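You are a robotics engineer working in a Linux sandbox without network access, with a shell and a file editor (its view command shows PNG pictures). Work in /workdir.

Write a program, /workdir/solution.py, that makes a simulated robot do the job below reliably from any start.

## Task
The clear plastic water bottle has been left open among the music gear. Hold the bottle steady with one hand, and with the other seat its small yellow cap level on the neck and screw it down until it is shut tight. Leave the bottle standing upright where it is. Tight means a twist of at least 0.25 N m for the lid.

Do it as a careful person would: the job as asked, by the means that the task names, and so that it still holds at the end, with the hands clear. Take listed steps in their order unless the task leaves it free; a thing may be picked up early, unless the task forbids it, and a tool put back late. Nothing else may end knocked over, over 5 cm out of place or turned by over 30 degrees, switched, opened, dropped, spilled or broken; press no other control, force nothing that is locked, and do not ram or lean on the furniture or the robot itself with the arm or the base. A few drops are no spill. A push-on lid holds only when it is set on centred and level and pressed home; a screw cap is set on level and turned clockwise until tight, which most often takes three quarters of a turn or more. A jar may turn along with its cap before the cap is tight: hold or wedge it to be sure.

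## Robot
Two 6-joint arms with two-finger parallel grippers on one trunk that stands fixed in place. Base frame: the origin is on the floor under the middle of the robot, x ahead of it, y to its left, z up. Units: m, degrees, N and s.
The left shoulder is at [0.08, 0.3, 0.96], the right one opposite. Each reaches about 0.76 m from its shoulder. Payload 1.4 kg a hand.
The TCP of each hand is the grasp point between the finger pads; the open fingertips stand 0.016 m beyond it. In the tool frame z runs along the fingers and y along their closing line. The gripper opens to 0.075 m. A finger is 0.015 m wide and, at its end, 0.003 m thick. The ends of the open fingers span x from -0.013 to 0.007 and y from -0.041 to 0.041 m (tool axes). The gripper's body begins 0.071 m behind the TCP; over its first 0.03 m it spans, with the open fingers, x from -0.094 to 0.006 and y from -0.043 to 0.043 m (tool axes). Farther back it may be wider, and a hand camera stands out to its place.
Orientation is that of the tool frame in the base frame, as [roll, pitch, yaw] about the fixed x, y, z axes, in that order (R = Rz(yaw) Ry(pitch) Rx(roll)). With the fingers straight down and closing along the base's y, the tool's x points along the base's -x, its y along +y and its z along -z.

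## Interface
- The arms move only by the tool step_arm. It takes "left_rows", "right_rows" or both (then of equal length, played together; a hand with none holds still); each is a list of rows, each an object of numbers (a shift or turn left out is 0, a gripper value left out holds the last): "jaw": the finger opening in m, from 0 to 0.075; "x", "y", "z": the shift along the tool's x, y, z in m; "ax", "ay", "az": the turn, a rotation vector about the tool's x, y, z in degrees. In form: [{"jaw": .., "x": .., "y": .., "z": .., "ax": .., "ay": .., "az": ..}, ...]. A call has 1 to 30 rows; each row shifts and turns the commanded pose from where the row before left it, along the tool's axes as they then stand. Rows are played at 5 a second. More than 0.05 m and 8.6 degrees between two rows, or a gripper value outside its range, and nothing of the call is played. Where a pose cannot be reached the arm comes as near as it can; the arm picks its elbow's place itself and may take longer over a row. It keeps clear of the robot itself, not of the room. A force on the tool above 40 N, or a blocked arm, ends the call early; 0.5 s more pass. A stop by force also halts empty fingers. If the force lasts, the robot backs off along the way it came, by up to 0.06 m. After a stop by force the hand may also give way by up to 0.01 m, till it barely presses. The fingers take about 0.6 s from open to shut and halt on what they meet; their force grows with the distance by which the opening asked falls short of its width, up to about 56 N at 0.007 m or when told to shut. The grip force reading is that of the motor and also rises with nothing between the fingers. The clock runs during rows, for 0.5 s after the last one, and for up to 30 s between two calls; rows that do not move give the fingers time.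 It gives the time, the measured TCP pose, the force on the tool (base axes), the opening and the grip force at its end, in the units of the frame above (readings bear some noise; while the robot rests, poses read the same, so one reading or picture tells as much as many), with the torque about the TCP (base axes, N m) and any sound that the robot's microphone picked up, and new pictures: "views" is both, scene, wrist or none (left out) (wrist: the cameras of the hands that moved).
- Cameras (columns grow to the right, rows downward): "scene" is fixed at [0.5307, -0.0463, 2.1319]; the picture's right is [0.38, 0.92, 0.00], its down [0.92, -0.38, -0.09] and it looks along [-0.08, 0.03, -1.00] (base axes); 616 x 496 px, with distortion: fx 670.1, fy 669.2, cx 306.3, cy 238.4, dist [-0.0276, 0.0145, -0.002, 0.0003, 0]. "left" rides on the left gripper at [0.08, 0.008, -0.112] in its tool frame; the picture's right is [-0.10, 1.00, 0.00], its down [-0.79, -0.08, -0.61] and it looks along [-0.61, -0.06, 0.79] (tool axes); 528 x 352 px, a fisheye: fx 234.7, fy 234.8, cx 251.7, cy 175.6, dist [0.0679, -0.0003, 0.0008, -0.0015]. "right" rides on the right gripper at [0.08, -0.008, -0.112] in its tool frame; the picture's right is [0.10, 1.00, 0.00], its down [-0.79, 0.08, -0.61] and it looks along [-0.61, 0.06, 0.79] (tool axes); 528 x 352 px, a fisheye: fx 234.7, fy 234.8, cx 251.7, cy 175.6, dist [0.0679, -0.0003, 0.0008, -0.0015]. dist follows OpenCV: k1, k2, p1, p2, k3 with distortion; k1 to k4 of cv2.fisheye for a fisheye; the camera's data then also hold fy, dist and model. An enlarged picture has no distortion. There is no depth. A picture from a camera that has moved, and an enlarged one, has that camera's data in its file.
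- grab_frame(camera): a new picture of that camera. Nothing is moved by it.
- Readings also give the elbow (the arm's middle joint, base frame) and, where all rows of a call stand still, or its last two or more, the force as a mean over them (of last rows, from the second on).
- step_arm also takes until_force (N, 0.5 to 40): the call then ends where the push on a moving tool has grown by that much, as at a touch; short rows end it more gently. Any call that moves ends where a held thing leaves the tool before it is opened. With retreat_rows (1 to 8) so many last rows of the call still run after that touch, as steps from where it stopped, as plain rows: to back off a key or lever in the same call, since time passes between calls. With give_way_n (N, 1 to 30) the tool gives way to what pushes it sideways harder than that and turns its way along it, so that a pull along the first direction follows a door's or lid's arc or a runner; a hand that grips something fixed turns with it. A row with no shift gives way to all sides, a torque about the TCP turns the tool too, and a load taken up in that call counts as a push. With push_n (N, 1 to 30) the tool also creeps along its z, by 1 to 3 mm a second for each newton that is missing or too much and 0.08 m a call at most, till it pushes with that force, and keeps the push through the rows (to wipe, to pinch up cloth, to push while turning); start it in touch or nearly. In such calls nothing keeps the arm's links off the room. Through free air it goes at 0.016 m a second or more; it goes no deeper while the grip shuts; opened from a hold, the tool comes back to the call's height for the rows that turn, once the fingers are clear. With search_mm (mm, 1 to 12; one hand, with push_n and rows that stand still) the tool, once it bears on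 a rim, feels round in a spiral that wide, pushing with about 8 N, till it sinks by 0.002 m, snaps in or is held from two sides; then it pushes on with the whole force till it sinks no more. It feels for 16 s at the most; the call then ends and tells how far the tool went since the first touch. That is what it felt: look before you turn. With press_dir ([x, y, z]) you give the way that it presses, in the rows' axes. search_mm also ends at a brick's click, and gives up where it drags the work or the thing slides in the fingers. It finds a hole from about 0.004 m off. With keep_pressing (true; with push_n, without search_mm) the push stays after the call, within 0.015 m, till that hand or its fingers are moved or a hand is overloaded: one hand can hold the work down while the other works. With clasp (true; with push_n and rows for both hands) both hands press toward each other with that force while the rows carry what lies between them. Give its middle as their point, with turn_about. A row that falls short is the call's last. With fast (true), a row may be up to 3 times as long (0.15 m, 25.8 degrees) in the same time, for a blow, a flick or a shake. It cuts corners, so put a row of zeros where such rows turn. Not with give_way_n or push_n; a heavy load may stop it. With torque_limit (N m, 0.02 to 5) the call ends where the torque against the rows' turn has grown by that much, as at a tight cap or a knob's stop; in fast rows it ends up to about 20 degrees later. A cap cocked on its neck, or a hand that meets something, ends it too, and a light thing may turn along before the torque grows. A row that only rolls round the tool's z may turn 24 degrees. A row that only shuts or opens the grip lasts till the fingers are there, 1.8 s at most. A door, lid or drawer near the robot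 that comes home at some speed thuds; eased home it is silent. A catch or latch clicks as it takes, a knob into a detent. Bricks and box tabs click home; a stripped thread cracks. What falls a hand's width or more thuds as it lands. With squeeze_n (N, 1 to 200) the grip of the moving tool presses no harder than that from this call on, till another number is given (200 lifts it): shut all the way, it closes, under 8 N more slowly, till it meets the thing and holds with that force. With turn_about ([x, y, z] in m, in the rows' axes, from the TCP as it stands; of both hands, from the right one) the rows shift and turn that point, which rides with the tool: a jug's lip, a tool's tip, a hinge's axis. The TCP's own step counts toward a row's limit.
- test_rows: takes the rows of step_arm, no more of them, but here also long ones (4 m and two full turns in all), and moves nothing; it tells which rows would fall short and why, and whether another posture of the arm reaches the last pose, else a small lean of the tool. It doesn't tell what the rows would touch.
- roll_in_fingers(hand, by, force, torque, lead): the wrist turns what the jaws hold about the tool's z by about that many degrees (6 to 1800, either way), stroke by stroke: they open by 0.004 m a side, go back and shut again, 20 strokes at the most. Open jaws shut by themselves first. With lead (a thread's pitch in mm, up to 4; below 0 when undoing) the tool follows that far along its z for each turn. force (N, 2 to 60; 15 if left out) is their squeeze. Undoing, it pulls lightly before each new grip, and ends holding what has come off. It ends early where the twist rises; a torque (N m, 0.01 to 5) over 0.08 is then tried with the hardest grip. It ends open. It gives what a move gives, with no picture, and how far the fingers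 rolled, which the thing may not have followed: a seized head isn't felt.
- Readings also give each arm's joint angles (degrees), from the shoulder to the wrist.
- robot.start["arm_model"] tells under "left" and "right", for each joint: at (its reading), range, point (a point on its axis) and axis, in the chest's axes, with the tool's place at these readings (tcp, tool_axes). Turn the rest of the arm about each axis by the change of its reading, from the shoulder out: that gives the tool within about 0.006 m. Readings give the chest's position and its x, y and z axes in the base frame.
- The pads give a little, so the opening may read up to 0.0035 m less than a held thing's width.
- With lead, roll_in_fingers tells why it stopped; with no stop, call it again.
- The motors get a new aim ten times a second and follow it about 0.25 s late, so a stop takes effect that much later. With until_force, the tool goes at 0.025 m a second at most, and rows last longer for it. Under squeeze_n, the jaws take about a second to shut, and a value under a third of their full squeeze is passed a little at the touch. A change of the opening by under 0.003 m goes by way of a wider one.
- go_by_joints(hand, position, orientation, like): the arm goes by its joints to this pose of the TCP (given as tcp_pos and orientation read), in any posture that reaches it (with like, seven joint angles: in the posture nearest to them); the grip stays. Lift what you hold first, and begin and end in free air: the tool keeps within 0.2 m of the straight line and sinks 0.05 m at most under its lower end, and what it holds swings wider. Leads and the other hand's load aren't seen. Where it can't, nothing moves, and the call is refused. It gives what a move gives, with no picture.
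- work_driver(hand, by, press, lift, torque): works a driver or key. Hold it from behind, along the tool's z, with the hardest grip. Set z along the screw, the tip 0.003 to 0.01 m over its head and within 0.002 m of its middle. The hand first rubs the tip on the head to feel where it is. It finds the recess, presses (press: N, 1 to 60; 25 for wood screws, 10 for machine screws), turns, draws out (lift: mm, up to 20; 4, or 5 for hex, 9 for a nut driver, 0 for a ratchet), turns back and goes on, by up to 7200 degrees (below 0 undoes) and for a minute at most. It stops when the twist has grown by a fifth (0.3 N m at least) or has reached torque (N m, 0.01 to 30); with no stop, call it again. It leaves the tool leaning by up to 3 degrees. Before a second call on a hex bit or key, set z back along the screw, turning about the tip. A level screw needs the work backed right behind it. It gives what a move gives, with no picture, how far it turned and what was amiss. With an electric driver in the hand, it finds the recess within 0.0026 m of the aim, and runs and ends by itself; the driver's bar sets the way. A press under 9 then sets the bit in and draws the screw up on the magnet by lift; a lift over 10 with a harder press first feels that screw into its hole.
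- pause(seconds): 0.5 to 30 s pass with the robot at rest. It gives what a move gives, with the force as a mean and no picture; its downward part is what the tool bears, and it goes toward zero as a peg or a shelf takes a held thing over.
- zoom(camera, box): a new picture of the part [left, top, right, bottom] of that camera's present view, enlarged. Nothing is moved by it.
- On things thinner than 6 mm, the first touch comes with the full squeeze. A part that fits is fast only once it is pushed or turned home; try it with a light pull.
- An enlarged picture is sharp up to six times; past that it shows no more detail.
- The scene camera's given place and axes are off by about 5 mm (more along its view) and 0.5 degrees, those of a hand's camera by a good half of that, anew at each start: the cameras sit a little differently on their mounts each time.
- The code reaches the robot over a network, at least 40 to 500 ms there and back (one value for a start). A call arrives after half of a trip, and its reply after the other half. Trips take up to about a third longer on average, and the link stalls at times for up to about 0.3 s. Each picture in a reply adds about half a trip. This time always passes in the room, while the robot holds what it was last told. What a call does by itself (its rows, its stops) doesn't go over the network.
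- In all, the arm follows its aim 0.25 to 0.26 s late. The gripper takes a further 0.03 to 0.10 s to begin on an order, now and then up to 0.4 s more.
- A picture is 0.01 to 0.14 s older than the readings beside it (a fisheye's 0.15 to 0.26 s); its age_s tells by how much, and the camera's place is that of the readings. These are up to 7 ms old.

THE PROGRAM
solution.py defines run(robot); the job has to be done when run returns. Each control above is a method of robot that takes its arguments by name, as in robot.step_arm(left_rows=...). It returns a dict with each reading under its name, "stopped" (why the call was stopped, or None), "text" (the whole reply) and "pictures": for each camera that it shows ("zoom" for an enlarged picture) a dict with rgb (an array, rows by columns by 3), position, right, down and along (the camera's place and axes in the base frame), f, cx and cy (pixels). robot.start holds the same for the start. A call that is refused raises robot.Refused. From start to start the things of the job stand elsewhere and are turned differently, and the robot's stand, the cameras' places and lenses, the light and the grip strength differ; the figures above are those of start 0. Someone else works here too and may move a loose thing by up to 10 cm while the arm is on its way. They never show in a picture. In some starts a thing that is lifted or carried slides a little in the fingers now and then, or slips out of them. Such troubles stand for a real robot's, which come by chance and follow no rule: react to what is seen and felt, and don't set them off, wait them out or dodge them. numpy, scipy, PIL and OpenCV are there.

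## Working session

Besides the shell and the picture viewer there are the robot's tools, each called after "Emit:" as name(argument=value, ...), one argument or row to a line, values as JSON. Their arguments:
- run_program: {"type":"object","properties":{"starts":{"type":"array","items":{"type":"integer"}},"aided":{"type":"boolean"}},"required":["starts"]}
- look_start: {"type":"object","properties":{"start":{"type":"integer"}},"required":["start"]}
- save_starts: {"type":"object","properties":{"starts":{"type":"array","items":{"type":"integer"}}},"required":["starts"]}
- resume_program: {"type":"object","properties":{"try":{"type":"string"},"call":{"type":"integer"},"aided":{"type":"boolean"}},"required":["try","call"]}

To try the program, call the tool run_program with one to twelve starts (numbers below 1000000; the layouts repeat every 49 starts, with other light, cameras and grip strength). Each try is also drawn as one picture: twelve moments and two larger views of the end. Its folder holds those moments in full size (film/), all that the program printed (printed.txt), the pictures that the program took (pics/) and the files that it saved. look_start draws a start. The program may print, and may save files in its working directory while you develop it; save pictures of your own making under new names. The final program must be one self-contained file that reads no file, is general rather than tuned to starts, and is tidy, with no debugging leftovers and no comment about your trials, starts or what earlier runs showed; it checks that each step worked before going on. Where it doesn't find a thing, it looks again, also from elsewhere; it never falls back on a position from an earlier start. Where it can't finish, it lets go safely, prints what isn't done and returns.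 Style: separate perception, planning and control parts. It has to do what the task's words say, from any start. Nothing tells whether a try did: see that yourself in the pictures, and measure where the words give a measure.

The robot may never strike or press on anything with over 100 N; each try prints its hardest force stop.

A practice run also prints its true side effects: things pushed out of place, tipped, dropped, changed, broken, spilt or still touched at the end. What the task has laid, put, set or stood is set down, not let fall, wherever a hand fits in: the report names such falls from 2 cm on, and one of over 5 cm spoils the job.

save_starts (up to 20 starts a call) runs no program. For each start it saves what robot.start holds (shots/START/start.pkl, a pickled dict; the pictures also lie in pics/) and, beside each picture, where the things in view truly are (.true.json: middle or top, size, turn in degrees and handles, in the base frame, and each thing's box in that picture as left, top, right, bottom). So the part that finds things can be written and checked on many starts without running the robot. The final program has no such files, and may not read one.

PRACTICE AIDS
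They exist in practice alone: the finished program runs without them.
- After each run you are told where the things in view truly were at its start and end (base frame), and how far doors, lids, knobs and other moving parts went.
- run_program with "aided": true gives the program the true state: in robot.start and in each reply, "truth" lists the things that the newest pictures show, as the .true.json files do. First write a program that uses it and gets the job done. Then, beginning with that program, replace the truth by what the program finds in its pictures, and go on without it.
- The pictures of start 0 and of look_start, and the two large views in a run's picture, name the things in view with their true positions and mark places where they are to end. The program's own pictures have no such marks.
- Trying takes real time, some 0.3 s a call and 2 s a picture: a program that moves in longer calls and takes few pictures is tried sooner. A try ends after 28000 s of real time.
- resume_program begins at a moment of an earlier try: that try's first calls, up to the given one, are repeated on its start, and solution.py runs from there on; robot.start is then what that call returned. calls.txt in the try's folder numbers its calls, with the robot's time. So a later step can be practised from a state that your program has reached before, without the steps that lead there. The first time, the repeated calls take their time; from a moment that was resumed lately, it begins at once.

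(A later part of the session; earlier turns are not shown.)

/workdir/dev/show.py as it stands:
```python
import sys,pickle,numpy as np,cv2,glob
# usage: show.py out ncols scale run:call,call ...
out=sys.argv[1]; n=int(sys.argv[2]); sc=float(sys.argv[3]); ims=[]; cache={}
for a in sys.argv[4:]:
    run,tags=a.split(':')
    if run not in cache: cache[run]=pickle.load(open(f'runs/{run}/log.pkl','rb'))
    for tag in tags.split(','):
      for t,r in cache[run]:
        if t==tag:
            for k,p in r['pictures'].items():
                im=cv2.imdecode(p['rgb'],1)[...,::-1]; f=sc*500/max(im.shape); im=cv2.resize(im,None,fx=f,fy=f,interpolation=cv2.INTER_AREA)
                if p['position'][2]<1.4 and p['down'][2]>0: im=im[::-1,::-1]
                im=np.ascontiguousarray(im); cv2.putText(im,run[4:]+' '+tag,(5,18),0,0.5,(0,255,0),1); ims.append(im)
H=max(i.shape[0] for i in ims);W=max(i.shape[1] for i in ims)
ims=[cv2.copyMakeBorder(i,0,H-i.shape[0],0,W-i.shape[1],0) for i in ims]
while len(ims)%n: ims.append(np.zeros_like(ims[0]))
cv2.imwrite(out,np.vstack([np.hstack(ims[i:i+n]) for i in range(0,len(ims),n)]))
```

Emit:
run_program(
  starts=[0,2,3,4,7,9],
  aided=true,
)

```text
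start 0: the program ran to its end; ended at 161 s after 133 calls; force stops 0; side effects: none; picture: runs/018_start0/film.png
truly, at the start (base frame, m): water bottle middle [0.535, -0.001, 0.856], turned 54.0 degrees; tape record key middle [0.443, 0.342, 0.793], slid to -0.0 (shut 0.0, open 0.002); tape play key middle [0.466, 0.319, 0.793], slid to -0.0 (shut 0.0, open 0.002); tape rewind key middle [0.489, 0.296, 0.793], slid to -0.0 (shut 0.0, open 0.002); tape stop key middle [0.511, 0.274, 0.793], slid to -0.0 (shut 0.0, open 0.002); tape recorder lid middle [0.535, 0.365, 0.807], turned to -0.0 degrees (shut 0.0, open 100.0); cassette middle [0.354, 0.438, 0.756], turned -37.0 degrees; tape recorder middle [0.552, 0.382, 0.778], turned -45.0 degrees; cassette middle [0.421, 0.506, 0.756], turned -46.0 degrees; marker pen middle [0.661, 0.301, 0.759], turned 40.0 degrees; velvet record brush middle [0.629, 0.163, 0.763], turned -35.0 degrees; cassette middle [0.488, 0.573, 0.756], turned -55.0 degrees; sponge middle [0.23, 0.541, 0.766]; lid middle [0.615, -0.049, 0.756], turned -45.0 degrees; rechargeable battery middle [0.269, 0.61, 0.757], turned -5.0 degrees; rechargeable battery middle [0.289, 0.656, 0.757], turned -35.0 degrees
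truly, at the end (base frame, m): water bottle middle [0.535, -0.002, 0.856], turned 52.0 degrees; tape record key middle [0.443, 0.342, 0.793], slid to -0.0 (shut 0.0, open 0.002); tape play key middle [0.466, 0.319, 0.793], slid to -0.0 (shut 0.0, open 0.002); tape rewind key middle [0.489, 0.296, 0.793], slid to -0.0 (shut 0.0, open 0.002); tape stop key middle [0.511, 0.274, 0.793], slid to -0.0 (shut 0.0, open 0.002); lid middle [0.535, -0.002, 0.96], turned 36.0 degrees; tape recorder lid middle [0.535, 0.365, 0.807], turned to -0.0 degrees (shut 0.0, open 100.0); cassette middle [0.354, 0.438, 0.756], turned -37.0 degrees; tape recorder middle [0.552, 0.382, 0.778], turned -45.0 degrees; cassette middle [0.421, 0.506, 0.756], turned -46.0 degrees; velvet record brush middle [0.629, 0.163, 0.763], turned -35.0 degrees; sponge middle [0.23, 0.541, 0.766]; marker pen middle [0.661, 0.301, 0.759], turned 40.0 degrees
truly, parts that move: tape record key slides from 0 (shut) to 2 (open) mm: -0 at the start, -0 to -0 on the way, -0 at the end; tape play key slides from 0 (shut) to 2 (open) mm: -0 at the start, -0 to -0 on the way, -0 at the end; tape rewind key slides from 0 (shut) to 2 (open) mm: -0 at the start, -0 to -0 on the way, -0 at the end; tape stop key slides from 0 (shut) to 2 (open) mm: -0 at the start, -0 to -0 on the way, -0 at the end; tape recorder lid turns from 0 (shut) to 100 (open) degrees: -0 at the start, -0 to -0 on the way, -0 at the end; speed switch slides from 0 (shut) to 30 (open) mm: 0 at the start, 0 to 0 on the way, 0 at the end; record player start key slides from 0 (shut) to 2 (open) mm: -0 at the start, -0 to -0 on the way, -0 at the end; record player volume knob turns from -140 (shut) to 140 (open) degrees: -140 at the start, -140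 to -140 on the way, -140 at the end
The cap is screwed on tight and the bottle stands free.
calls 133 clock 160.8

start 2: the program ran to its end; ended at 225 s after 184 calls; force stops 0; side effects: none; picture: runs/018_start2/film.png
truly, at the start (base frame, m): water bottle middle [0.535, -0.028, 0.856], turned 165.0 degrees; tape play key middle [0.537, 0.39, 0.793], slid to -0.0 (shut 0.0, open 0.002); tape rewind key middle [0.559, 0.367, 0.793], slid to -0.0 (shut 0.0, open 0.002); tape stop key middle [0.582, 0.344, 0.793], slid to -0.0 (shut 0.0, open 0.002); cassette middle [0.424, 0.509, 0.756], turned -37.0 degrees; tape recorder lid middle [0.606, 0.436, 0.807], turned to -0.0 degrees (shut 0.0, open 100.0); tape recorder middle [0.622, 0.453, 0.778], turned -45.0 degrees; cassette middle [0.491, 0.576, 0.756], turned -46.0 degrees; velvet record brush middle [0.7, 0.233, 0.763], turned -35.0 degrees; sponge middle [0.301, 0.612, 0.766]; marker pen middle [0.732, 0.371, 0.759], turned 40.0 degrees; top desk drawers desk drawer middle [0.495, 0.255, 0.504], slid to 0.0 (shut 0.0, open 0.385); cassette middle [0.559, 0.643, 0.756], turned -55.0 degrees; rechargeable battery middle [0.34, 0.681, 0.757], turned -5.0 degrees; lid middle [0.686, 0.021, 0.756], turned -45.0 degrees; rechargeable battery middle [0.36, 0.727, 0.757], turned -35.0 degrees
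truly, at the end (base frame, m): water bottle middle [0.536, -0.028, 0.856], turned 154.0 degrees; lid middle [0.536, -0.028, 0.96], turned 54.0 degrees; tape record key middle [0.514, 0.412, 0.793], slid to -0.0 (shut 0.0, open 0.002); tape play key middle [0.537, 0.39, 0.793], slid to -0.0 (shut 0.0, open 0.002); tape rewind key middle [0.559, 0.367, 0.793], slid to -0.0 (shut 0.0, open 0.002); tape stop key middle [0.582, 0.344, 0.793], slid to -0.0 (shut 0.0, open 0.002); tape recorder lid middle [0.606, 0.436, 0.807], turned to -0.0 degrees (shut 0.0, open 100.0); cassette middle [0.424, 0.509, 0.756], turned -37.0 degrees; tape recorder middle [0.622, 0.453, 0.778], turned -45.0 degrees
truly, parts that move: tape play key slides from 0 (shut) to 2 (open) mm: -0 at the start, -0 to -0 on the way, -0 at the end; tape rewind key slides from 0 (shut) to 2 (open) mm: -0 at the start, -0 to -0 on the way, -0 at the end; tape stop key slides from 0 (shut) to 2 (open) mm: -0 at the start, -0 to -0 on the way, -0 at the end; tape recorder lid turns from 0 (shut) to 100 (open) degrees: -0 at the start, -0 to -0 on the way, -0 at the end; top desk drawers desk drawer slides from 0 (shut) to 385 (open) mm: 0 at the start, 0 to 0 on the way, 0 at the end; platter turns from 0 (shut) to 360 (open) degrees: -0 at the start, -0 to -0 on the way, -0 at the end; record player volume knob turns from -140 (shut) to 140 (open) degrees: -140 at the start, -140 to -140 on the way, -140 at the end; tonearm turns from 14 (shut) to -2 (open) degrees: 13.9 at the start, 13.9 to 13.9 on the way, 13.9 at the end
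The cap is screwed on tight and the bottle stands free.
calls 184 clock 225.0

start 3: the program ran to its end; ended at 186 s after 146 calls; force stops 0; side effects: none; picture: runs/018_start3/film.png
truly, at the start (base frame, m): water bottle middle [0.507, 0.019, 0.856], turned -115.0 degrees; tape record key middle [0.514, 0.342, 0.793], slid to -0.0 (shut 0.0, open 0.002); tape play key middle [0.537, 0.319, 0.793], slid to -0.0 (shut 0.0, open 0.002); tape rewind key middle [0.559, 0.296, 0.793], slid to -0.0 (shut 0.0, open 0.002); cassette middle [0.424, 0.438, 0.756], turned -37.0 degrees; tape stop key middle [0.582, 0.274, 0.793], slid to -0.0 (shut 0.0, open 0.002); tape recorder lid middle [0.606, 0.365, 0.807], turned to -0.0 degrees (shut 0.0, open 100.0); cassette middle [0.491, 0.506, 0.756], turned -46.0 degrees; tape recorder middle [0.622, 0.382, 0.778], turned -45.0 degrees; sponge middle [0.301, 0.541, 0.766]; rechargeable battery middle [0.34, 0.61, 0.757], turned -5.0 degrees; cassette middle [0.559, 0.573, 0.756], turned -55.0 degrees; velvet record brush middle [0.7, 0.163, 0.763], turned -35.0 degrees; marker pen middle [0.732, 0.301, 0.759], turned 40.0 degrees; rechargeable battery middle [0.36, 0.656, 0.757], turned -35.0 degrees; lid middle [0.686, -0.049, 0.756], turned -45.0 degrees
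truly, at the end (base frame, m): water bottle middle [0.509, 0.02, 0.856], turned -115.0 degrees; lid middle [0.509, 0.02, 0.96], turned 95.0 degrees; tape record key middle [0.514, 0.342, 0.793], slid to -0.0 (shut 0.0, open 0.002); tape play key middle [0.537, 0.319, 0.793], slid to -0.0 (shut 0.0, open 0.002); tape rewind key middle [0.559, 0.296, 0.793], slid to -0.0 (shut 0.0, open 0.002); tape stop key middle [0.582, 0.274, 0.793], slid to -0.0 (shut 0.0, open 0.002); cassette middle [0.424, 0.438, 0.756], turned -37.0 degrees; tape recorder lid middle [0.606, 0.365, 0.807], turned to -0.0 degrees (shut 0.0, open 100.0); tape recorder middle [0.622, 0.382, 0.778], turned -45.0 degrees; sponge middle [0.301, 0.541, 0.766]; cassette middle [0.491, 0.506, 0.756], turned -46.0 degrees
truly, parts that move: tape record key slides from 0 (shut) to 2 (open) mm: -0 at the start, -0 to -0 on the way, -0 at the end; tape play key slides from 0 (shut) to 2 (open) mm: -0 at the start, -0 to -0 on the way, -0 at the end; tape rewind key slides from 0 (shut) to 2 (open) mm: -0 at the start, -0 to -0 on the way, -0 at the end; tape stop key slides from 0 (shut) to 2 (open) mm: -0 at the start, -0 to -0 on the way, -0 at the end; tape recorder lid turns from 0 (shut) to 100 (open) degrees: -0 at the start, -0 to -0 on the way, -0 at the end; record player volume knob turns from -140 (shut) to 140 (open) degrees: -140 at the start, -140 to -140 on the way, -140 at the end; platter turns from 0 (shut) to 360 (open) degrees: -0 at the start, -0 to -0 on the way, -0 at the end; speed switch slides from 0 (shut) to 30 (open) mm: 0 at the start, 0 to 0 on the way, 0 at the end
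The cap is screwed on tight and the bottle stands free.
calls 146 clock 186.4

start 4: the program ran to its end; ended at 221 s after 187 calls; force stops 0; side effects: none; picture: runs/018_start4/film.png
truly, at the start (base frame, m): water bottle middle [0.52, 0.045, 0.856], turned 63.0 degrees; tape rewind key middle [0.453, 0.332, 0.793], slid to -0.0 (shut 0.0, open 0.002); tape play key middle [0.431, 0.354, 0.793], slid to -0.0 (shut 0.0, open 0.002); tape stop key middle [0.476, 0.309, 0.793], slid to -0.0 (shut 0.0, open 0.002); tape record key middle [0.408, 0.377, 0.793], slid to -0.0 (shut 0.0, open 0.002); tape recorder lid middle [0.5, 0.401, 0.807], turned to -0.0 degrees (shut 0.0, open 100.0); tape recorder middle [0.516, 0.417, 0.778], turned -45.0 degrees; cassette middle [0.318, 0.474, 0.756], turned -37.0 degrees; velvet record brush middle [0.594, 0.198, 0.763], turned -35.0 degrees; marker pen middle [0.626, 0.336, 0.759], turned 40.0 degrees; cassette middle [0.385, 0.541, 0.756], turned -46.0 degrees; cassette middle [0.453, 0.608, 0.756], turned -55.0 degrees; lid middle [0.58, -0.014, 0.756], turned -45.0 degrees; sponge middle [0.194, 0.576, 0.766]; top desk drawers desk drawer middle [0.389, 0.22, 0.504], slid to 0.0 (shut 0.0, open 0.385); cereal bowl middle [0.569, 0.689, 0.784], turned -45.0 degrees
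truly, at the end (base frame, m): water bottle middle [0.521, 0.042, 0.856], turned 57.0 degrees; lid middle [0.521, 0.042, 0.96], turned 38.0 degrees; tape rewind key middle [0.453, 0.332, 0.793], slid to -0.0 (shut 0.0, open 0.002); tape play key middle [0.431, 0.354, 0.793], slid to -0.0 (shut 0.0, open 0.002); tape stop key middle [0.476, 0.309, 0.793], slid to -0.0 (shut 0.0, open 0.002); tape record key middle [0.408, 0.377, 0.793], slid to -0.0 (shut 0.0, open 0.002); tape recorder lid middle [0.5, 0.401, 0.807], turned to -0.0 degrees (shut 0.0, open 100.0); tape recorder middle [0.516, 0.417, 0.778], turned -45.0 degrees; cassette middle [0.318, 0.474, 0.756], turned -37.0 degrees; velvet record brush middle [0.594, 0.198, 0.763], turned -35.0 degrees; marker pen middle [0.626, 0.336, 0.759], turned 40.0 degrees; cassette middle [0.385, 0.541, 0.756], turned -46.0 degrees
truly, parts that move: tape rewind key slides from 0 (shut) to 2 (open) mm: -0 at the start, -0 to -0 on the way, -0 at the end; tape play key slides from 0 (shut) to 2 (open) mm: -0 at the start, -0 to -0 on the way, -0 at the end; tape stop key slides from 0 (shut) to 2 (open) mm: -0 at the start, -0 to -0 on the way, -0 at the end; tape record key slides from 0 (shut) to 2 (open) mm: -0 at the start, -0 to -0 on the way, -0 at the end; tape recorder lid turns from 0 (shut) to 100 (open) degrees: -0 at the start, -0 to -0 on the way, -0 at the end; top desk drawers desk drawer slides from 0 (shut) to 385 (open) mm: 0 at the start, 0 to 0 on the way, 0 at the end; speed switch slides from 0 (shut) to 30 (open) mm: 0 at the start, 0 to 0 on the way, 0 at the end; record player start key slides from 0 (shut) to 2 (open) mm: -0 at the start, -0 to -0 on the way, -0 at the end
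The cap is screwed on tight and the bottle stands free.
calls 187 clock 221.4

start 7: the program ran to its end; ended at 229 s after 199 calls; force stops 0; side effects: none; picture: runs/018_start7/film.png
truly, at the start (base frame, m): water bottle middle [0.561, -0.064, 0.856], turned 144.0 degrees; tape play key middle [0.501, 0.354, 0.793], slid to -0.0 (shut 0.0, open 0.002); tape rewind key middle [0.524, 0.332, 0.793], slid to -0.0 (shut 0.0, open 0.002); tape stop key middle [0.547, 0.309, 0.793], slid to -0.0 (shut 0.0, open 0.002); tape recorder lid middle [0.57, 0.401, 0.807], turned to -0.0 degrees (shut 0.0, open 100.0); cassette middle [0.389, 0.474, 0.756], turned -37.0 degrees; tape recorder middle [0.587, 0.417, 0.778], turned -45.0 degrees; cassette middle [0.456, 0.541, 0.756], turned -46.0 degrees; velvet record brush middle [0.665, 0.198, 0.763], turned -35.0 degrees; marker pen middle [0.696, 0.336, 0.759], turned 40.0 degrees; sponge middle [0.265, 0.576, 0.766]; cassette middle [0.523, 0.608, 0.756], turned -55.0 degrees; rechargeable battery middle [0.304, 0.645, 0.757], turned -5.0 degrees; top desk drawers desk drawer middle [0.46, 0.22, 0.504], slid to 0.0 (shut 0.0, open 0.385); lid middle [0.651, -0.014, 0.756], turned -45.0 degrees; rechargeable battery middle [0.324, 0.691, 0.757], turned -35.0 degrees
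truly, at the end (base frame, m): water bottle middle [0.564, -0.064, 0.856], turned 144.0 degrees; lid middle [0.564, -0.064, 0.96], turned 58.0 degrees; tape record key middle [0.479, 0.377, 0.793], slid to -0.0 (shut 0.0, open 0.002); tape play key middle [0.501, 0.354, 0.793], slid to -0.0 (shut 0.0, open 0.002); tape rewind key middle [0.524, 0.332, 0.793], slid to -0.0 (shut 0.0, open 0.002); tape stop key middle [0.547, 0.309, 0.793], slid to -0.0 (shut 0.0, open 0.002); tape recorder lid middle [0.57, 0.401, 0.807], turned to -0.0 degrees (shut 0.0, open 100.0); cassette middle [0.389, 0.474, 0.756], turned -37.0 degrees; tape recorder middle [0.587, 0.417, 0.778], turned -45.0 degrees; velvet record brush middle [0.665, 0.198, 0.763], turned -35.0 degrees; cassette middle [0.456, 0.541, 0.756], turned -46.0 degrees
truly, parts that move: tape play key slides from 0 (shut) to 2 (open) mm: -0 at the start, -0 to -0 on the way, -0 at the end; tape rewind key slides from 0 (shut) to 2 (open) mm: -0 at the start, -0 to -0 on the way, -0 at the end; tape stop key slides from 0 (shut) to 2 (open) mm: -0 at the start, -0 to -0 on the way, -0 at the end; tape recorder lid turns from 0 (shut) to 100 (open) degrees: -0 at the start, -0 to -0 on the way, -0 at the end; top desk drawers desk drawer slides from 0 (shut) to 385 (open) mm: 0 at the start, 0 to 0 on the way, 0 at the end; tape record key slides from 0 (shut) to 2 (open) mm: -0 at the start, -0 to -0 on the way, -0 at the end; speed switch slides from 0 (shut) to 30 (open) mm: 0 at the start, 0 to 0 on the way, 0 at the end; platter turns from 0 (shut) to 360 (open) degrees: -0 at the start, -0 to -0 on the way, -0 at the end
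The cap is screwed on tight and the bottle stands free.
calls 199 clock 229.1

start 9: the program ran to its end; ended at 105 s after 93 calls; force stops 0; side effects: water is still touched; water/cap is still touched; water/cap does not stay where it was left; picture: runs/018_start9/film.png
truly, at the start (base frame, m): water bottle middle [0.508, -0.064, 0.856], turned 105.0 degrees; tape record key middle [0.479, 0.377, 0.793], slid to -0.0 (shut 0.0, open 0.002); tape play key middle [0.501, 0.354, 0.793], slid to -0.0 (shut 0.0, open 0.002); tape rewind key middle [0.524, 0.332, 0.793], slid to -0.0 (shut 0.0, open 0.002); tape stop key middle [0.547, 0.309, 0.793], slid to -0.0 (shut 0.0, open 0.002); tape recorder lid middle [0.57, 0.401, 0.807], turned to -0.0 degrees (shut 0.0, open 100.0); cassette middle [0.389, 0.474, 0.756], turned -37.0 degrees; tape recorder middle [0.587, 0.417, 0.778], turned -45.0 degrees; cassette middle [0.456, 0.541, 0.756], turned -46.0 degrees; velvet record brush middle [0.665, 0.198, 0.763], turned -35.0 degrees; marker pen middle [0.696, 0.336, 0.759], turned 40.0 degrees; sponge middle [0.265, 0.576, 0.766]; cassette middle [0.523, 0.608, 0.756], turned -55.0 degrees; rechargeable battery middle [0.304, 0.645, 0.757], turned -5.0 degrees; top desk drawers desk drawer middle [0.46, 0.22, 0.504], slid to 0.0 (shut 0.0, open 0.385); lid middle [0.651, -0.014, 0.756], turned -45.0 degrees
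truly, at the end (base frame, m): water bottle middle [0.51, -0.064, 0.857], turned 104.0 degrees; lid middle [0.51, -0.065, 0.966], turned -30.0 degrees; velvet record brush middle [0.665, 0.198, 0.763], turned -35.0 degrees; speed switch middle [0.853, 0.012, 0.806], slid to 0.0 (shut 0.0, open 0.03); tape stop key middle [0.547, 0.309, 0.793], slid to -0.0 (shut 0.0, open 0.002); tape rewind key middle [0.524, 0.332, 0.793], slid to -0.0 (shut 0.0, open 0.002); record player start key middle [0.923, -0.046, 0.802], slid to -0.0 (shut 0.0, open 0.002); tape play key middle [0.501, 0.354, 0.793], slid to -0.0 (shut 0.0, open 0.002); platter middle [0.904, 0.126, 0.807], turned to -0.0 degrees (shut 0.0, open 360.0); record player volume knob middle [0.949, -0.072, 0.808], turned to -140.0 degrees (shut -140.0, open 140.0); tape record key middle [0.479, 0.377, 0.793], slid to -0.0 (shut 0.0, open 0.002); top desk drawers desk drawer middle [0.46, 0.22, 0.504], slid to 0.0 (shut 0.0, open 0.385)
truly, parts that move: tape record key slides from 0 (shut) to 2 (open) mm: -0 at the start, -0 to -0 on the way, -0 at the end; tape play key slides from 0 (shut) to 2 (open) mm: -0 at the start, -0 to -0 on the way, -0 at the end; tape rewind key slides from 0 (shut) to 2 (open) mm: -0 at the start, -0 to -0 on the way, -0 at the end; tape stop key slides from 0 (shut) to 2 (open) mm: -0 at the start, -0 to -0 on the way, -0 at the end; tape recorder lid turns from 0 (shut) to 100 (open) degrees: -0 at the start, -0 to -0 on the way, -0 at the end; top desk drawers desk drawer slides from 0 (shut) to 385 (open) mm: 0 at the start, 0 to 0 on the way, 0 at the end; speed switch slides from 0 (shut) to 30 (open) mm: 0 at the start, 0 to 0 on the way, 0 at the end; platter turns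 from 0 (shut) to 360 (open) degrees: -0 at the start, -0 to -0 on the way, -0 at the end
Setback: lift off not written.
calls 93 clock 104.2
```

```bash
cd /workdir && grep -v 'settle\|calibrated' runs/018_start9/trace.txt | cut -c1-190
```

```text
 10  14.1 sight scene cap_outline 0.958 [653.5 -6.5 750.0] [659.1 -7.2 736.1] [652.9 -7.5 750.0]
 10  14.1 survey cap [652.9 -7.5 750.0] | w[508 -64 856] y105 t0 l[651 -14 756] y-45 t0
 12  14.1 sight scene ring_outline 0.168 [755.5 349.0 750.0] [744.8 355.4 756.9] [750.7 358.2 750.0]
 13  14.1 sight scene ring_outline 0.268 [694.0 329.5 750.0] [703.7 330.8 752.9] [706.1 334.0 750.0]
 14  14.1 sight scene ring_outline 0.489 [499.0 -54.5 750.0] [508.7 -57.0 748.5] [510.2 -58.1 750.0]
 15  14.1 sight scene ring_outline 0.147 [727.0 256.0 750.0] [725.8 265.9 746.4] [722.4 264.2 750.0]
 18  17.4 sight left label_outline 0.053 [467.5 175.0 750.0] [444.4 176.0 786.7] [427.7 190.6 750.0]
 19  17.4 sight left label_outline 0.045 [695.5 -89.0 750.0] [661.9 -96.3 765.8] [656.9 -93.3 750.0]
 20  17.4 sight left label_outline 0.058 [430.0 122.5 750.0] [407.0 122.6 784.2] [396.7 140.1 750.0]
 24  22.4 sight right label_outline 0.200 [442.0 -198.5 750.0] [404.5 -192.9 748.2] [408.2 -196.1 750.0]
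 25  22.4 sight right label_outline 0.647 [487.0 -99.5 750.0] [488.6 -70.4 743.3] [497.3 -70.6 750.0]
 26  22.4 sight right label_outline 0.123 [410.5 94.0 750.0] [441.9 92.0 774.0] [439.0 83.6 750.0]
 27  22.4 sight right label_outline 0.226 [385.0 -191.0 750.0] [388.6 -205.0 740.8] [398.4 -204.1 750.0]
 28  22.4 sight right label_outline 0.371 [550.0 -18.5 750.0] [512.0 -56.3 766.8] [510.3 -61.8 750.0]
 29  28.3 survey bottle [497.3 -70.6 750.0] | w[508 -64 856] y105 t0 l[651 -14 756] y-45 t0
 29  28.3 plan 0.030 Pinch(left az-27 l54 b0)
 30  28.3 sight scene ring_outline 0.518 [497.3 -70.6 750.0] [510.5 -57.6 746.0] [510.3 -58.2 750.0]
 31  28.3 sight right label_outline 0.619 [497.3 -70.6 750.0] [488.6 -70.8 744.0] [496.8 -71.4 750.0]
 33  35.9 low       l p[643.4 -3.4 806.2] e[-1.6 1.6 3.2]  F[-11 5 3] T[0.01 0.03 -0.02] g43.9 el49
 34  35.9 fit cap_outline 0.879 [649.3 -23.8 759.5] [-3.6 -16.3 3.5] [-0.4 4.0]
 36  37.6 fit cap_outline 0.875 [647.4 -25.6 758.3] [-1.8 -1.8 -1.2] [0.9 3.4]
 40  43.1 at cap    l p[639.5 -20.4 774.5] e[-0.2 1.0 6.2] miss[-1.0 0.4 -1.1] 0.3 F[-5 3 2] T[-0.02 0.05 -0.05] g43.9 el48
 41  44.8 pinched   l p[642.1 -21.2 775.7] e[2.4 0.2 7.4]  F[2 -1 1] T[0.04 0.06 -0.02] g30.7 el47
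 42  46.2 TRUTH lid [0.65, -0.016, 0.757] -> [0.646, -0.014, 0.78] tilt 0
 43  47.5 TRUTH lid [0.646, -0.014, 0.78] -> [0.647, -0.001, 0.781] tilt 3
 47  54.0 fit ring_outline 0.797 [487.9 -51.6 736.3] [-9.4 19.1 -13.7] [4.6 -3.1]
 48  57.8 run-up    r p[466.7 -108.6 833.4] e[-2.3 -1.0 0.9] miss[-2.2 -0.1 -2.0] 0.5 F[-1 -1 4] T[-0.03 0.06 0.03] g74.9 el127
 49  57.8 fit bottle_outline 0.753 [499.1 -65.1 733.8] [-4.9 -2.7 -1.6] [6.5 -1.5]
 50  59.8 run-up    r p[484.9 -102.8 835.2] e[-2.1 -0.6 -5.4] miss[0.4 -0.8 0.1] 0.6 F[-1 1 -3] T[-0.03 -0.07 -0.04] g74.9 el121
 51  59.8 fit bottle_outline 0.647 [500.0 -66.3 736.2] [0.9 -1.3 2.5] [6.4 -1.5]
 53  63.4 at bottle r p[511.4 -67.5 836.7] e[-0.5 -1.2 5.3] miss[-1.0 -0.2 1.2] 0.5 F[-3 -2 2] T[0.04 -0.09 0.04] g74.9 el112
 54  64.9 holding   r p[511.6 -67.0 836.9] e[-0.3 -0.7 5.5]  F[-3 -2 1] T[-0.03 -0.04 -0.01] g60.1 el112
 54  64.9 first stroke Pinch(left az-8 l54 b0) 70.000
 57  68.0 fit ring_outline 0.896 [509.5 -87.8 760.9] [20.9 12.9 2.2] [-0.6 4.6]
 57  68.0 fit held_cap_outline 0.808 [478.8 -82.8 1000.6] [-0.8 0.6 1.3] [1.0 2.6]
 57  68.0 neck [-28.1 -14.3 239.6] [1.6 -2.0] in hand [10.0 -0.0 14.1] | w[509 -64 857] y104 t0 l[480 -77 996] y-27 t3
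 59  71.9 line up   l p[501.9 -67.7 1003.4] e[-1.1 -1.8 -6.7] miss[0.4 -0.3 0.0] 0.2 F[4 -5 1] T[0.01 0.05 0.02] g30.7 el55
 60  71.9 fit ring_outline 0.921 [506.6 -87.5 761.8] [-2.9 0.3 0.9] [0.4 4.6]
 60  71.9 fit held_cap_outline 0.651 [509.4 -70.3 986.5] [1.9 -0.4 -0.7] [0.5 2.6]
 60  71.9 neck [1.3 -0.9 225.3] [0.2 -2.0] in hand [9.4 -0.0 16.1] | w[509 -64 857] y104 t0 l[508 -65 983] y-27 t0
 67  79.8 line up   l p[499.8 -66.8 995.9] e[-2.1 1.8 -9.1] miss[-0.7 0.0 -0.0] 0.3 F[0 -1 -1] T[0.03 0.06 -0.01] g30.7 el60
 68  79.8 fit ring_outline 0.930 [507.2 -87.0 762.0] [0.5 0.5 0.2] [0.1 4.5]
 68  79.8 fit held_cap_outline 0.770 [505.7 -69.5 979.7] [-1.5 0.5 0.6] [1.8 6.5]
 68  79.8 neck [-1.9 0.4 218.4] [1.7 2.1] in hand [9.8 0.2 14.5] | w[509 -64 857] y104 t0 l[507 -63 975] y-27 t2
 75  87.7 line up   l p[501.2 -68.4 996.3] e[-0.2 1.0 -7.6] miss[-0.0 -0.5 1.8] 0.3 F[2 -2 -2] T[0.03 0.03 -0.05] g30.7 el60
 76  87.7 fit ring_outline 0.887 [507.3 -89.6 762.4] [0.1 -2.6 0.4] [-0.5 4.9]
 76  87.7 fit held_cap_outline 0.737 [507.6 -70.9 979.8] [-0.1 -0.4 -0.4] [-0.1 4.8]
 76  87.7 neck [2.2 0.1 218.2] [0.4 -0.1] in hand [10.2 -0.2 14.7] | w[509 -64 857] y104 t0 l[510 -63 975] y-29 t2
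 85  97.6 line up   l p[498.4 -69.6 995.6] e[0.8 1.6 -7.7] miss[-0.5 -1.1 0.6] 0.4 F[2 -1 0] T[0.00 0.01 0.00] g30.7 el62
 86  97.6 fit ring_outline 0.877 [506.4 -88.8 762.1] [-0.9 0.9 -0.3] [-0.2 4.7]
 86  97.6 fit held_cap_outline 0.720 [504.5 -72.0 979.1] [-0.4 0.3 -0.0] [-0.4 5.4]
 86  97.6 neck [-1.3 -1.0 217.7] [-0.2 0.7] in hand [10.5 0.1 14.3] | w[509 -64 857] y104 t0 l[507 -64 975] y-30 t3
 90 102.2 line up   l p[499.2 -69.2 992.9] e[-1.4 1.8 1.3] miss[-0.6 -0.3 -2.0] 0.4 F[-4 4 -2] T[-0.02 -0.01 -0.02] g30.7 el61
 91 102.2 fit ring_outline 0.887 [506.5 -87.7 761.0] [0.1 1.1 -1.1] [0.0 4.5]
 91 102.2 fit held_cap_outline 0.648 [505.2 -71.3 976.3] [0.0 0.0 -0.0] [0.1 4.2]
 91 102.2 neck [-1.4 -0.7 215.9] [0.1 -0.3] in hand [10.5 0.1 14.3] | w[509 -64 857] y104 t0 l[507 -64 973] y-30 t2
 92 104.2 seated    l p[502.2 -68.9 985.5] e[1.2 -0.6 14.2]  F[1 -1 1] T[0.02 -0.04 0.07] g30.7 el63
 93 104.2 fit ring_outline 0.900 [506.8 -86.2 760.9] [0.3 1.4 -0.1] [0.2 4.4]
 93 104.2 fit held_cap_outline 0.757 [508.4 -71.0 969.0] [-0.1 0.1 -0.0] [-0.9 4.4]
 93 104.2 neck [0.9 -0.9 208.7] [-1.1 -0.0] in hand [10.5 0.1 14.2] | w[510 -64 857] y104 t1 l[510 -65 966] y-30 t3
 93 104.2 PRINT Setback: lift off not written.
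```

```bash
cd /workdir && for s in 0 2 3 4 7; do echo == $s; grep -h 'plan\|stroke\|seated\|PRINT\|TEXT\|STOP\|TRUTH' runs/018_start$s/trace.txt | cut -c1-150; grep 'turn' runs/018_start$s/trace.txt | sed 's/.*turn \([0-9]*\) T\[[^ ]* [^ ]* \([^]]*\)\].*H\[[^ ]* [^ ]* \([^]]*\)\]/\1:\2/' | tr '\n' ' '; echo; grep ' neck ' runs/018_start$s/trace.txt | tail -2; done
```

```text
== 0
 12  13.2 plan 0.028 Pinch(right az79 l54 b0)
 27  30.9 TRUTH lid [0.617, -0.049, 0.757] -> [0.616, -0.048, 0.779] tilt 1
 28  32.3 TRUTH lid [0.616, -0.048, 0.779] -> [0.611, -0.076, 0.79] tilt 2
 39  49.4 first stroke Pinch(right az70 l54 b0) 70.000
 60  69.4 seated    r p[529.9 -6.3 978.8] e[1.0 0.6 3.6]  F[3 0 3] T[-0.11 0.02 0.01] g30.4 el63
133 160.8 PRINT The cap is screwed on tight and the bottle stands free.
8:0.09 16:0.10 23:0.08 31:0.10 39:0.12 47:0.06 54:0.09 62:0.06 70:0.11 8:0.09 16:0.13 23:0.08 31:0.08 39:0.11 47:0.10 54:0.08 62:0.07 70:0.07 8:0.06 16:0.07 23:0.12 31:0.08 39:0.11 47:0.12 54:0.09 62:0.06 70:0.10 8:0.09 16:0.11 23:0.14 31:0.10 39:0.19 47:0.36 54:0.45 62:0.56 70:0.86 
107 123.7 neck [-0.2 -0.6 204.0] [0.2 3.2] in hand [17.9 -0.1 17.0] | w[536 -1 857] y54 t0 l[536 -1 961] y98 t0
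123 141.5 neck [-0.3 -0.1 203.4] [1.7 0.2] in hand [3.8 -1.5 13.9] | w[535 -1 857] y51 t0 l[535 -1 960] y35 t0
== 2
 12  13.7 plan 0.023 Pinch(left az-24 l54 b0)
 33  39.3 TRUTH lid [0.686, 0.021, 0.757] -> [0.681, 0.022, 0.774] tilt 0
 34  40.6 TRUTH lid [0.681, 0.022, 0.774] -> [0.686, 0.028, 0.791] tilt 1
 45  57.4 first stroke Pinch(left az-2 l54 b0) 70.000
 78  92.6 seated    l p[526.0 -30.9 978.3] e[-1.6 -1.0 12.0]  F[-1 0 4] T[0.04 0.25 -0.01] g30.5 el60
184 225.0 PRINT The cap is screwed on tight and the bottle stands free.
8:0.10 16:0.10 23:0.13 31:0.09 39:0.06 47:0.13 54:0.12 62:0.13 70:0.10 8:0.09 16:0.09 23:0.11 31:0.09 39:0.10 47:0.11 54:0.10 62:0.14 70:0.06 8:0.05 16:0.09 23:0.09 31:0.06 39:0.09 47:0.09 54:0.09 62:0.15 70:0.08 8:0.09 16:0.10 23:0.06 31:0.07 39:0.13 47:0.27 54:0.35 62:0.48 70:0.47 8:0.48 16:0.59 23:0.44 31:0.81 
157 186.8 neck [0.4 -0.0 203.4] [1.9 0.7] in hand [11.8 -2.7 16.9] | w[538 -27 857] y162 t1 l[539 -27 960] y62 t1
174 206.3 neck [0.8 -0.5 203.7] [0.9 0.1] in hand [6.7 0.1 10.6] | w[538 -25 857] y153 t2 l[540 -23 961] y53 t2
== 3
 12  14.0 plan 0.030 Pinch(right az21 l54 b0)
 25  31.3 TRUTH lid [0.686, -0.049, 0.757] -> [0.682, -0.051, 0.775] tilt 1
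 26  32.7 TRUTH lid [0.682, -0.051, 0.775] -> [0.679, -0.066, 0.78] tilt 3
 40  53.2 first stroke Pinch(right az70 l54 b0) 70.000
 73  87.2 seated    r p[507.6 21.6 986.1] e[0.9 -1.8 11.3]  F[-1 -0 2] T[-0.12 -0.02 0.00] g30.7 el62
146 186.4 PRINT The cap is screwed on tight and the bottle stands free.
8:0.09 16:0.07 23:0.08 31:0.08 39:0.15 47:0.07 54:0.12 62:0.12 70:0.09 8:0.00 16:0.10 23:0.04 31:0.08 39:0.08 47:0.08 54:0.07 62:0.15 70:0.05 8:0.12 16:0.10 23:0.13 31:0.14 39:0.06 47:0.11 54:0.06 62:0.08 70:0.11 8:0.11 16:0.06 23:0.05 31:0.07 39:0.18 47:0.24 54:0.39 62:0.45 70:0.77 
121 147.5 neck [0.1 0.8 204.6] [-0.8 -0.3] in hand [12.9 -2.5 19.4] | w[509 21 857] y-114 t1 l[510 21 961] y159 t1
136 166.3 neck [-0.1 -0.0 203.6] [0.8 -0.5] in hand [10.7 -1.6 15.6] | w[509 22 857] y-115 t1 l[509 24 960] y95 t1
== 4
 20  20.1 plan 0.029 Pinch(right az73 l50 b0)
 42  45.0 TRUTH lid [0.579, -0.014, 0.757] -> [0.576, -0.017, 0.774] tilt 2
 43  46.5 TRUTH lid [0.576, -0.017, 0.774] -> [0.568, -0.029, 0.794] tilt 1
 54  63.9 first stroke Pinch(right az75 l50 b0) 70.000
 75  87.2 seated    r p[528.1 35.2 970.3] e[0.3 0.8 1.0]  F[6 2 3] T[-0.11 0.04 0.04] g30.6 el38
187 221.4 PRINT The cap is screwed on tight and the bottle stands free.
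8:0.06 16:0.13 23:0.12 31:0.08 39:0.12 47:0.02 54:0.08 62:0.12 70:0.08 8:0.06 16:0.11 23:0.07 31:0.05 39:0.06 47:0.14 54:0.12 62:0.11 70:0.08 8:0.06 16:0.07 23:0.10 31:0.09 39:0.13 47:0.10 54:0.12 62:0.10 70:0.10 8:0.10 16:0.08 23:0.11 31:0.10 39:0.17 47:0.30 54:0.40 62:0.42 70:0.48 8:0.55 16:0.77 
162 187.2 neck [0.2 0.8 204.0] [-1.1 -1.4] in hand [5.9 2.2 19.2] | w[521 43 857] y58 t1 l[521 44 960] y39 t1
177 203.2 neck [0.8 1.7 203.6] [-1.0 -0.5] in hand [11.4 1.2 18.3] | w[520 43 857] y56 t1 l[519 44 960] y38 t1
== 7
 14  13.3 plan 0.012 Pinch(left az-49 l54 b0)
 32  33.2 TRUTH lid [0.648, -0.014, 0.758] -> [0.657, 0.019, 0.759] tilt 1
 43  44.4 plan 0.029 Pinch(left az-26 l54 b0)
 58  62.9 TRUTH lid [0.655, 0.019, 0.764] -> [0.671, 0.015, 0.783] tilt 3
 69  78.7 first stroke Pinch(left az-9 l54 b0) 65.000
 91 100.7 seated    l p[553.9 -65.5 986.7] e[-0.5 -0.9 -0.5]  F[5 -5 3] T[0.20 0.10 -0.04] g30.4 el50
199 229.1 PRINT The cap is screwed on tight and the bottle stands free.
7:0.06 14:0.05 22:0.06 29:0.07 36:0.11 43:0.10 51:0.14 58:0.09 65:0.12 8:0.08 16:0.08 23:0.11 31:0.11 39:0.13 47:0.10 54:0.13 62:0.05 70:0.09 8:0.08 16:0.03 23:0.08 31:0.08 39:0.14 47:0.10 54:0.15 62:0.10 70:0.13 8:0.07 16:0.13 23:0.11 31:0.09 39:0.06 47:0.21 54:0.31 62:0.45 70:0.52 8:0.75 
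175 196.1 neck [-0.3 0.1 204.0] [0.2 0.2] in hand [11.1 -6.2 18.0] | w[564 -64 857] y144 t0 l[564 -64 960] y58 t0
189 211.2 neck [-2.4 0.4 204.1] [-1.0 -0.3] in hand [1.9 0.4 11.7] | w[564 -63 857] y143 t1 l[565 -62 960] y57 t1
```

```bash
cd /workdir && python3 dev/show.py dev/t.png 4 0.8 018_start9:14,25,51,57,60,68,91,93 && grep -h settle runs/018_start9/trace.txt | sed -n 4,32p | cut -c1-170
```

```text
 61  73.5     settle [1.0 -0.2 3.0] err [10.1 -24.8 2.6 -31.3 8.7 -33.2] lead [24.5 -84.3 28.1 -44.1 21.4 -50.2]
 62  74.6     settle [1.7 -0.7 2.6] err [10.3 5.3 -40.9 -10.9 10.9 -2.1] lead [31.8 -71.6 -13.6 -17.1 29.7 -18.8]
 63  75.6     settle [0.6 -1.6 2.7] err [-15.2 2.1 -31.4 -19.1 -29.0 -0.3] lead [13.5 -71.1 -43.2 -32.9 -2.6 -18.6]
 64  76.7     settle [1.1 -0.3 0.9] err [-0.0 10.1 -19.2 -15.2 -19.1 5.2] lead [-9.0 -61.7 -53.0 -33.6 -22.4 -13.3]
 65  77.7     settle [1.2 0.4 0.2] err [3.2 16.0 -22.9 1.4 -29.7 -3.3] lead [-5.8 -48.6 -70.1 -20.9 -46.3 11.1]
 66  78.8     settle [1.1 0.4 0.0] err [2.4 14.5 -16.0 -3.7 -30.4 -3.9] lead [-4.4 -38.9 -68.2 -24.9 -38.2 8.2]
 69  81.2     settle [-0.1 0.6 -4.1] err [-0.7 33.7 11.6 5.5 -12.6 14.2] lead [-15.1 93.2 -6.6 -7.2 -25.4 31.2]
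 70  82.3     settle [0.6 -0.6 2.4] err [-2.2 2.6 -41.6 14.8 -7.6 7.1] lead [-17.1 85.6 -21.1 25.1 -29.2 34.0]
 71  83.3     settle [0.8 -0.3 4.5] err [4.0 -27.4 -23.0 -7.7 2.2 7.1] lead [-12.5 57.5 -34.6 13.0 -24.7 39.0]
 72  84.6     settle [0.0 -0.4 2.7] err [1.9 -13.4 -30.4 28.7 5.9 -47.4] lead [-11.8 -61.1 -58.1 19.0 -19.5 -10.5]
 73  85.6     settle [0.7 0.1 2.3] err [5.4 -13.3 -11.0 -5.8 -4.7 -13.6] lead [-6.9 -70.4 -55.6 3.0 5.5 -15.4]
 74  86.7     settle [-1.3 -0.7 -1.5] err [-12.3 11.2 -3.9 27.1 2.8 -17.0] lead [-0.3 -55.3 -56.2 16.9 -7.8 -29.0]
 77  89.2     settle [1.0 -0.9 3.5] err [-11.3 -17.0 -1.4 -55.7 -43.2 1.7] lead [-25.7 -76.5 24.1 -68.5 -56.0 -15.3]
 78  90.3     settle [1.7 -0.3 3.5] err [-0.1 -16.5 -1.4 -60.0 -34.5 9.6] lead [-22.4 -87.9 23.1 -41.8 -28.8 -6.2]
 79  91.3     settle [1.7 -0.3 2.6] err [3.1 -4.9 -11.4 -42.4 -28.8 -17.0] lead [-19.3 -87.8 12.1 -19.9 -31.8 -3.9]
 80  92.4     settle [1.4 -0.0 1.2] err [-0.1 3.5 -4.1 -37.1 -39.4 -13.8] lead [-20.4 -82.8 -24.7 -32.2 -48.1 -24.7]
 81  93.4     settle [0.3 0.9 -0.5] err [-1.7 9.8 -10.0 18.4 -39.0 -14.7] lead [-22.0 -74.1 -33.4 17.9 -37.1 -35.3]
 82  94.5     settle [0.3 0.9 -0.6] err [-1.7 10.0 -7.9 16.2 -39.0 -14.7] lead [-23.2 -67.1 -38.4 28.6 -37.5 -45.5]
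 83  95.5     settle [0.3 0.9 -0.6] err [0.4 6.6 -1.8 9.4 -29.4 -6.3] lead [-22.3 -63.5 -37.7 30.7 -27.9 -41.6]
 84  96.6     settle [0.3 0.9 -0.6] err [-2.4 11.9 -12.0 20.2 -40.6 -10.6] lead [-24.8 -53.5 -49.2 48.1 -48.7 -50.3]
 87  99.0     settle [0.7 -1.2 0.5] err [-8.5 29.4 -49.1 11.6 -16.3 15.0] lead [2.2 88.9 -74.6 24.4 -29.1 32.0]
 88 100.1     settle [1.0 -0.5 1.8] err [8.5 0.9 -26.0 -4.9 19.7 12.9] lead [-2.5 81.0 -51.9 16.0 -1.5 40.4]
 89 101.2     settle [-0.3 -0.7 2.3] err [-9.2 -11.3 -20.3 14.6 -15.4 -30.2] lead [1.8 69.4 -64.4 4.0 -9.3 6.3]
```

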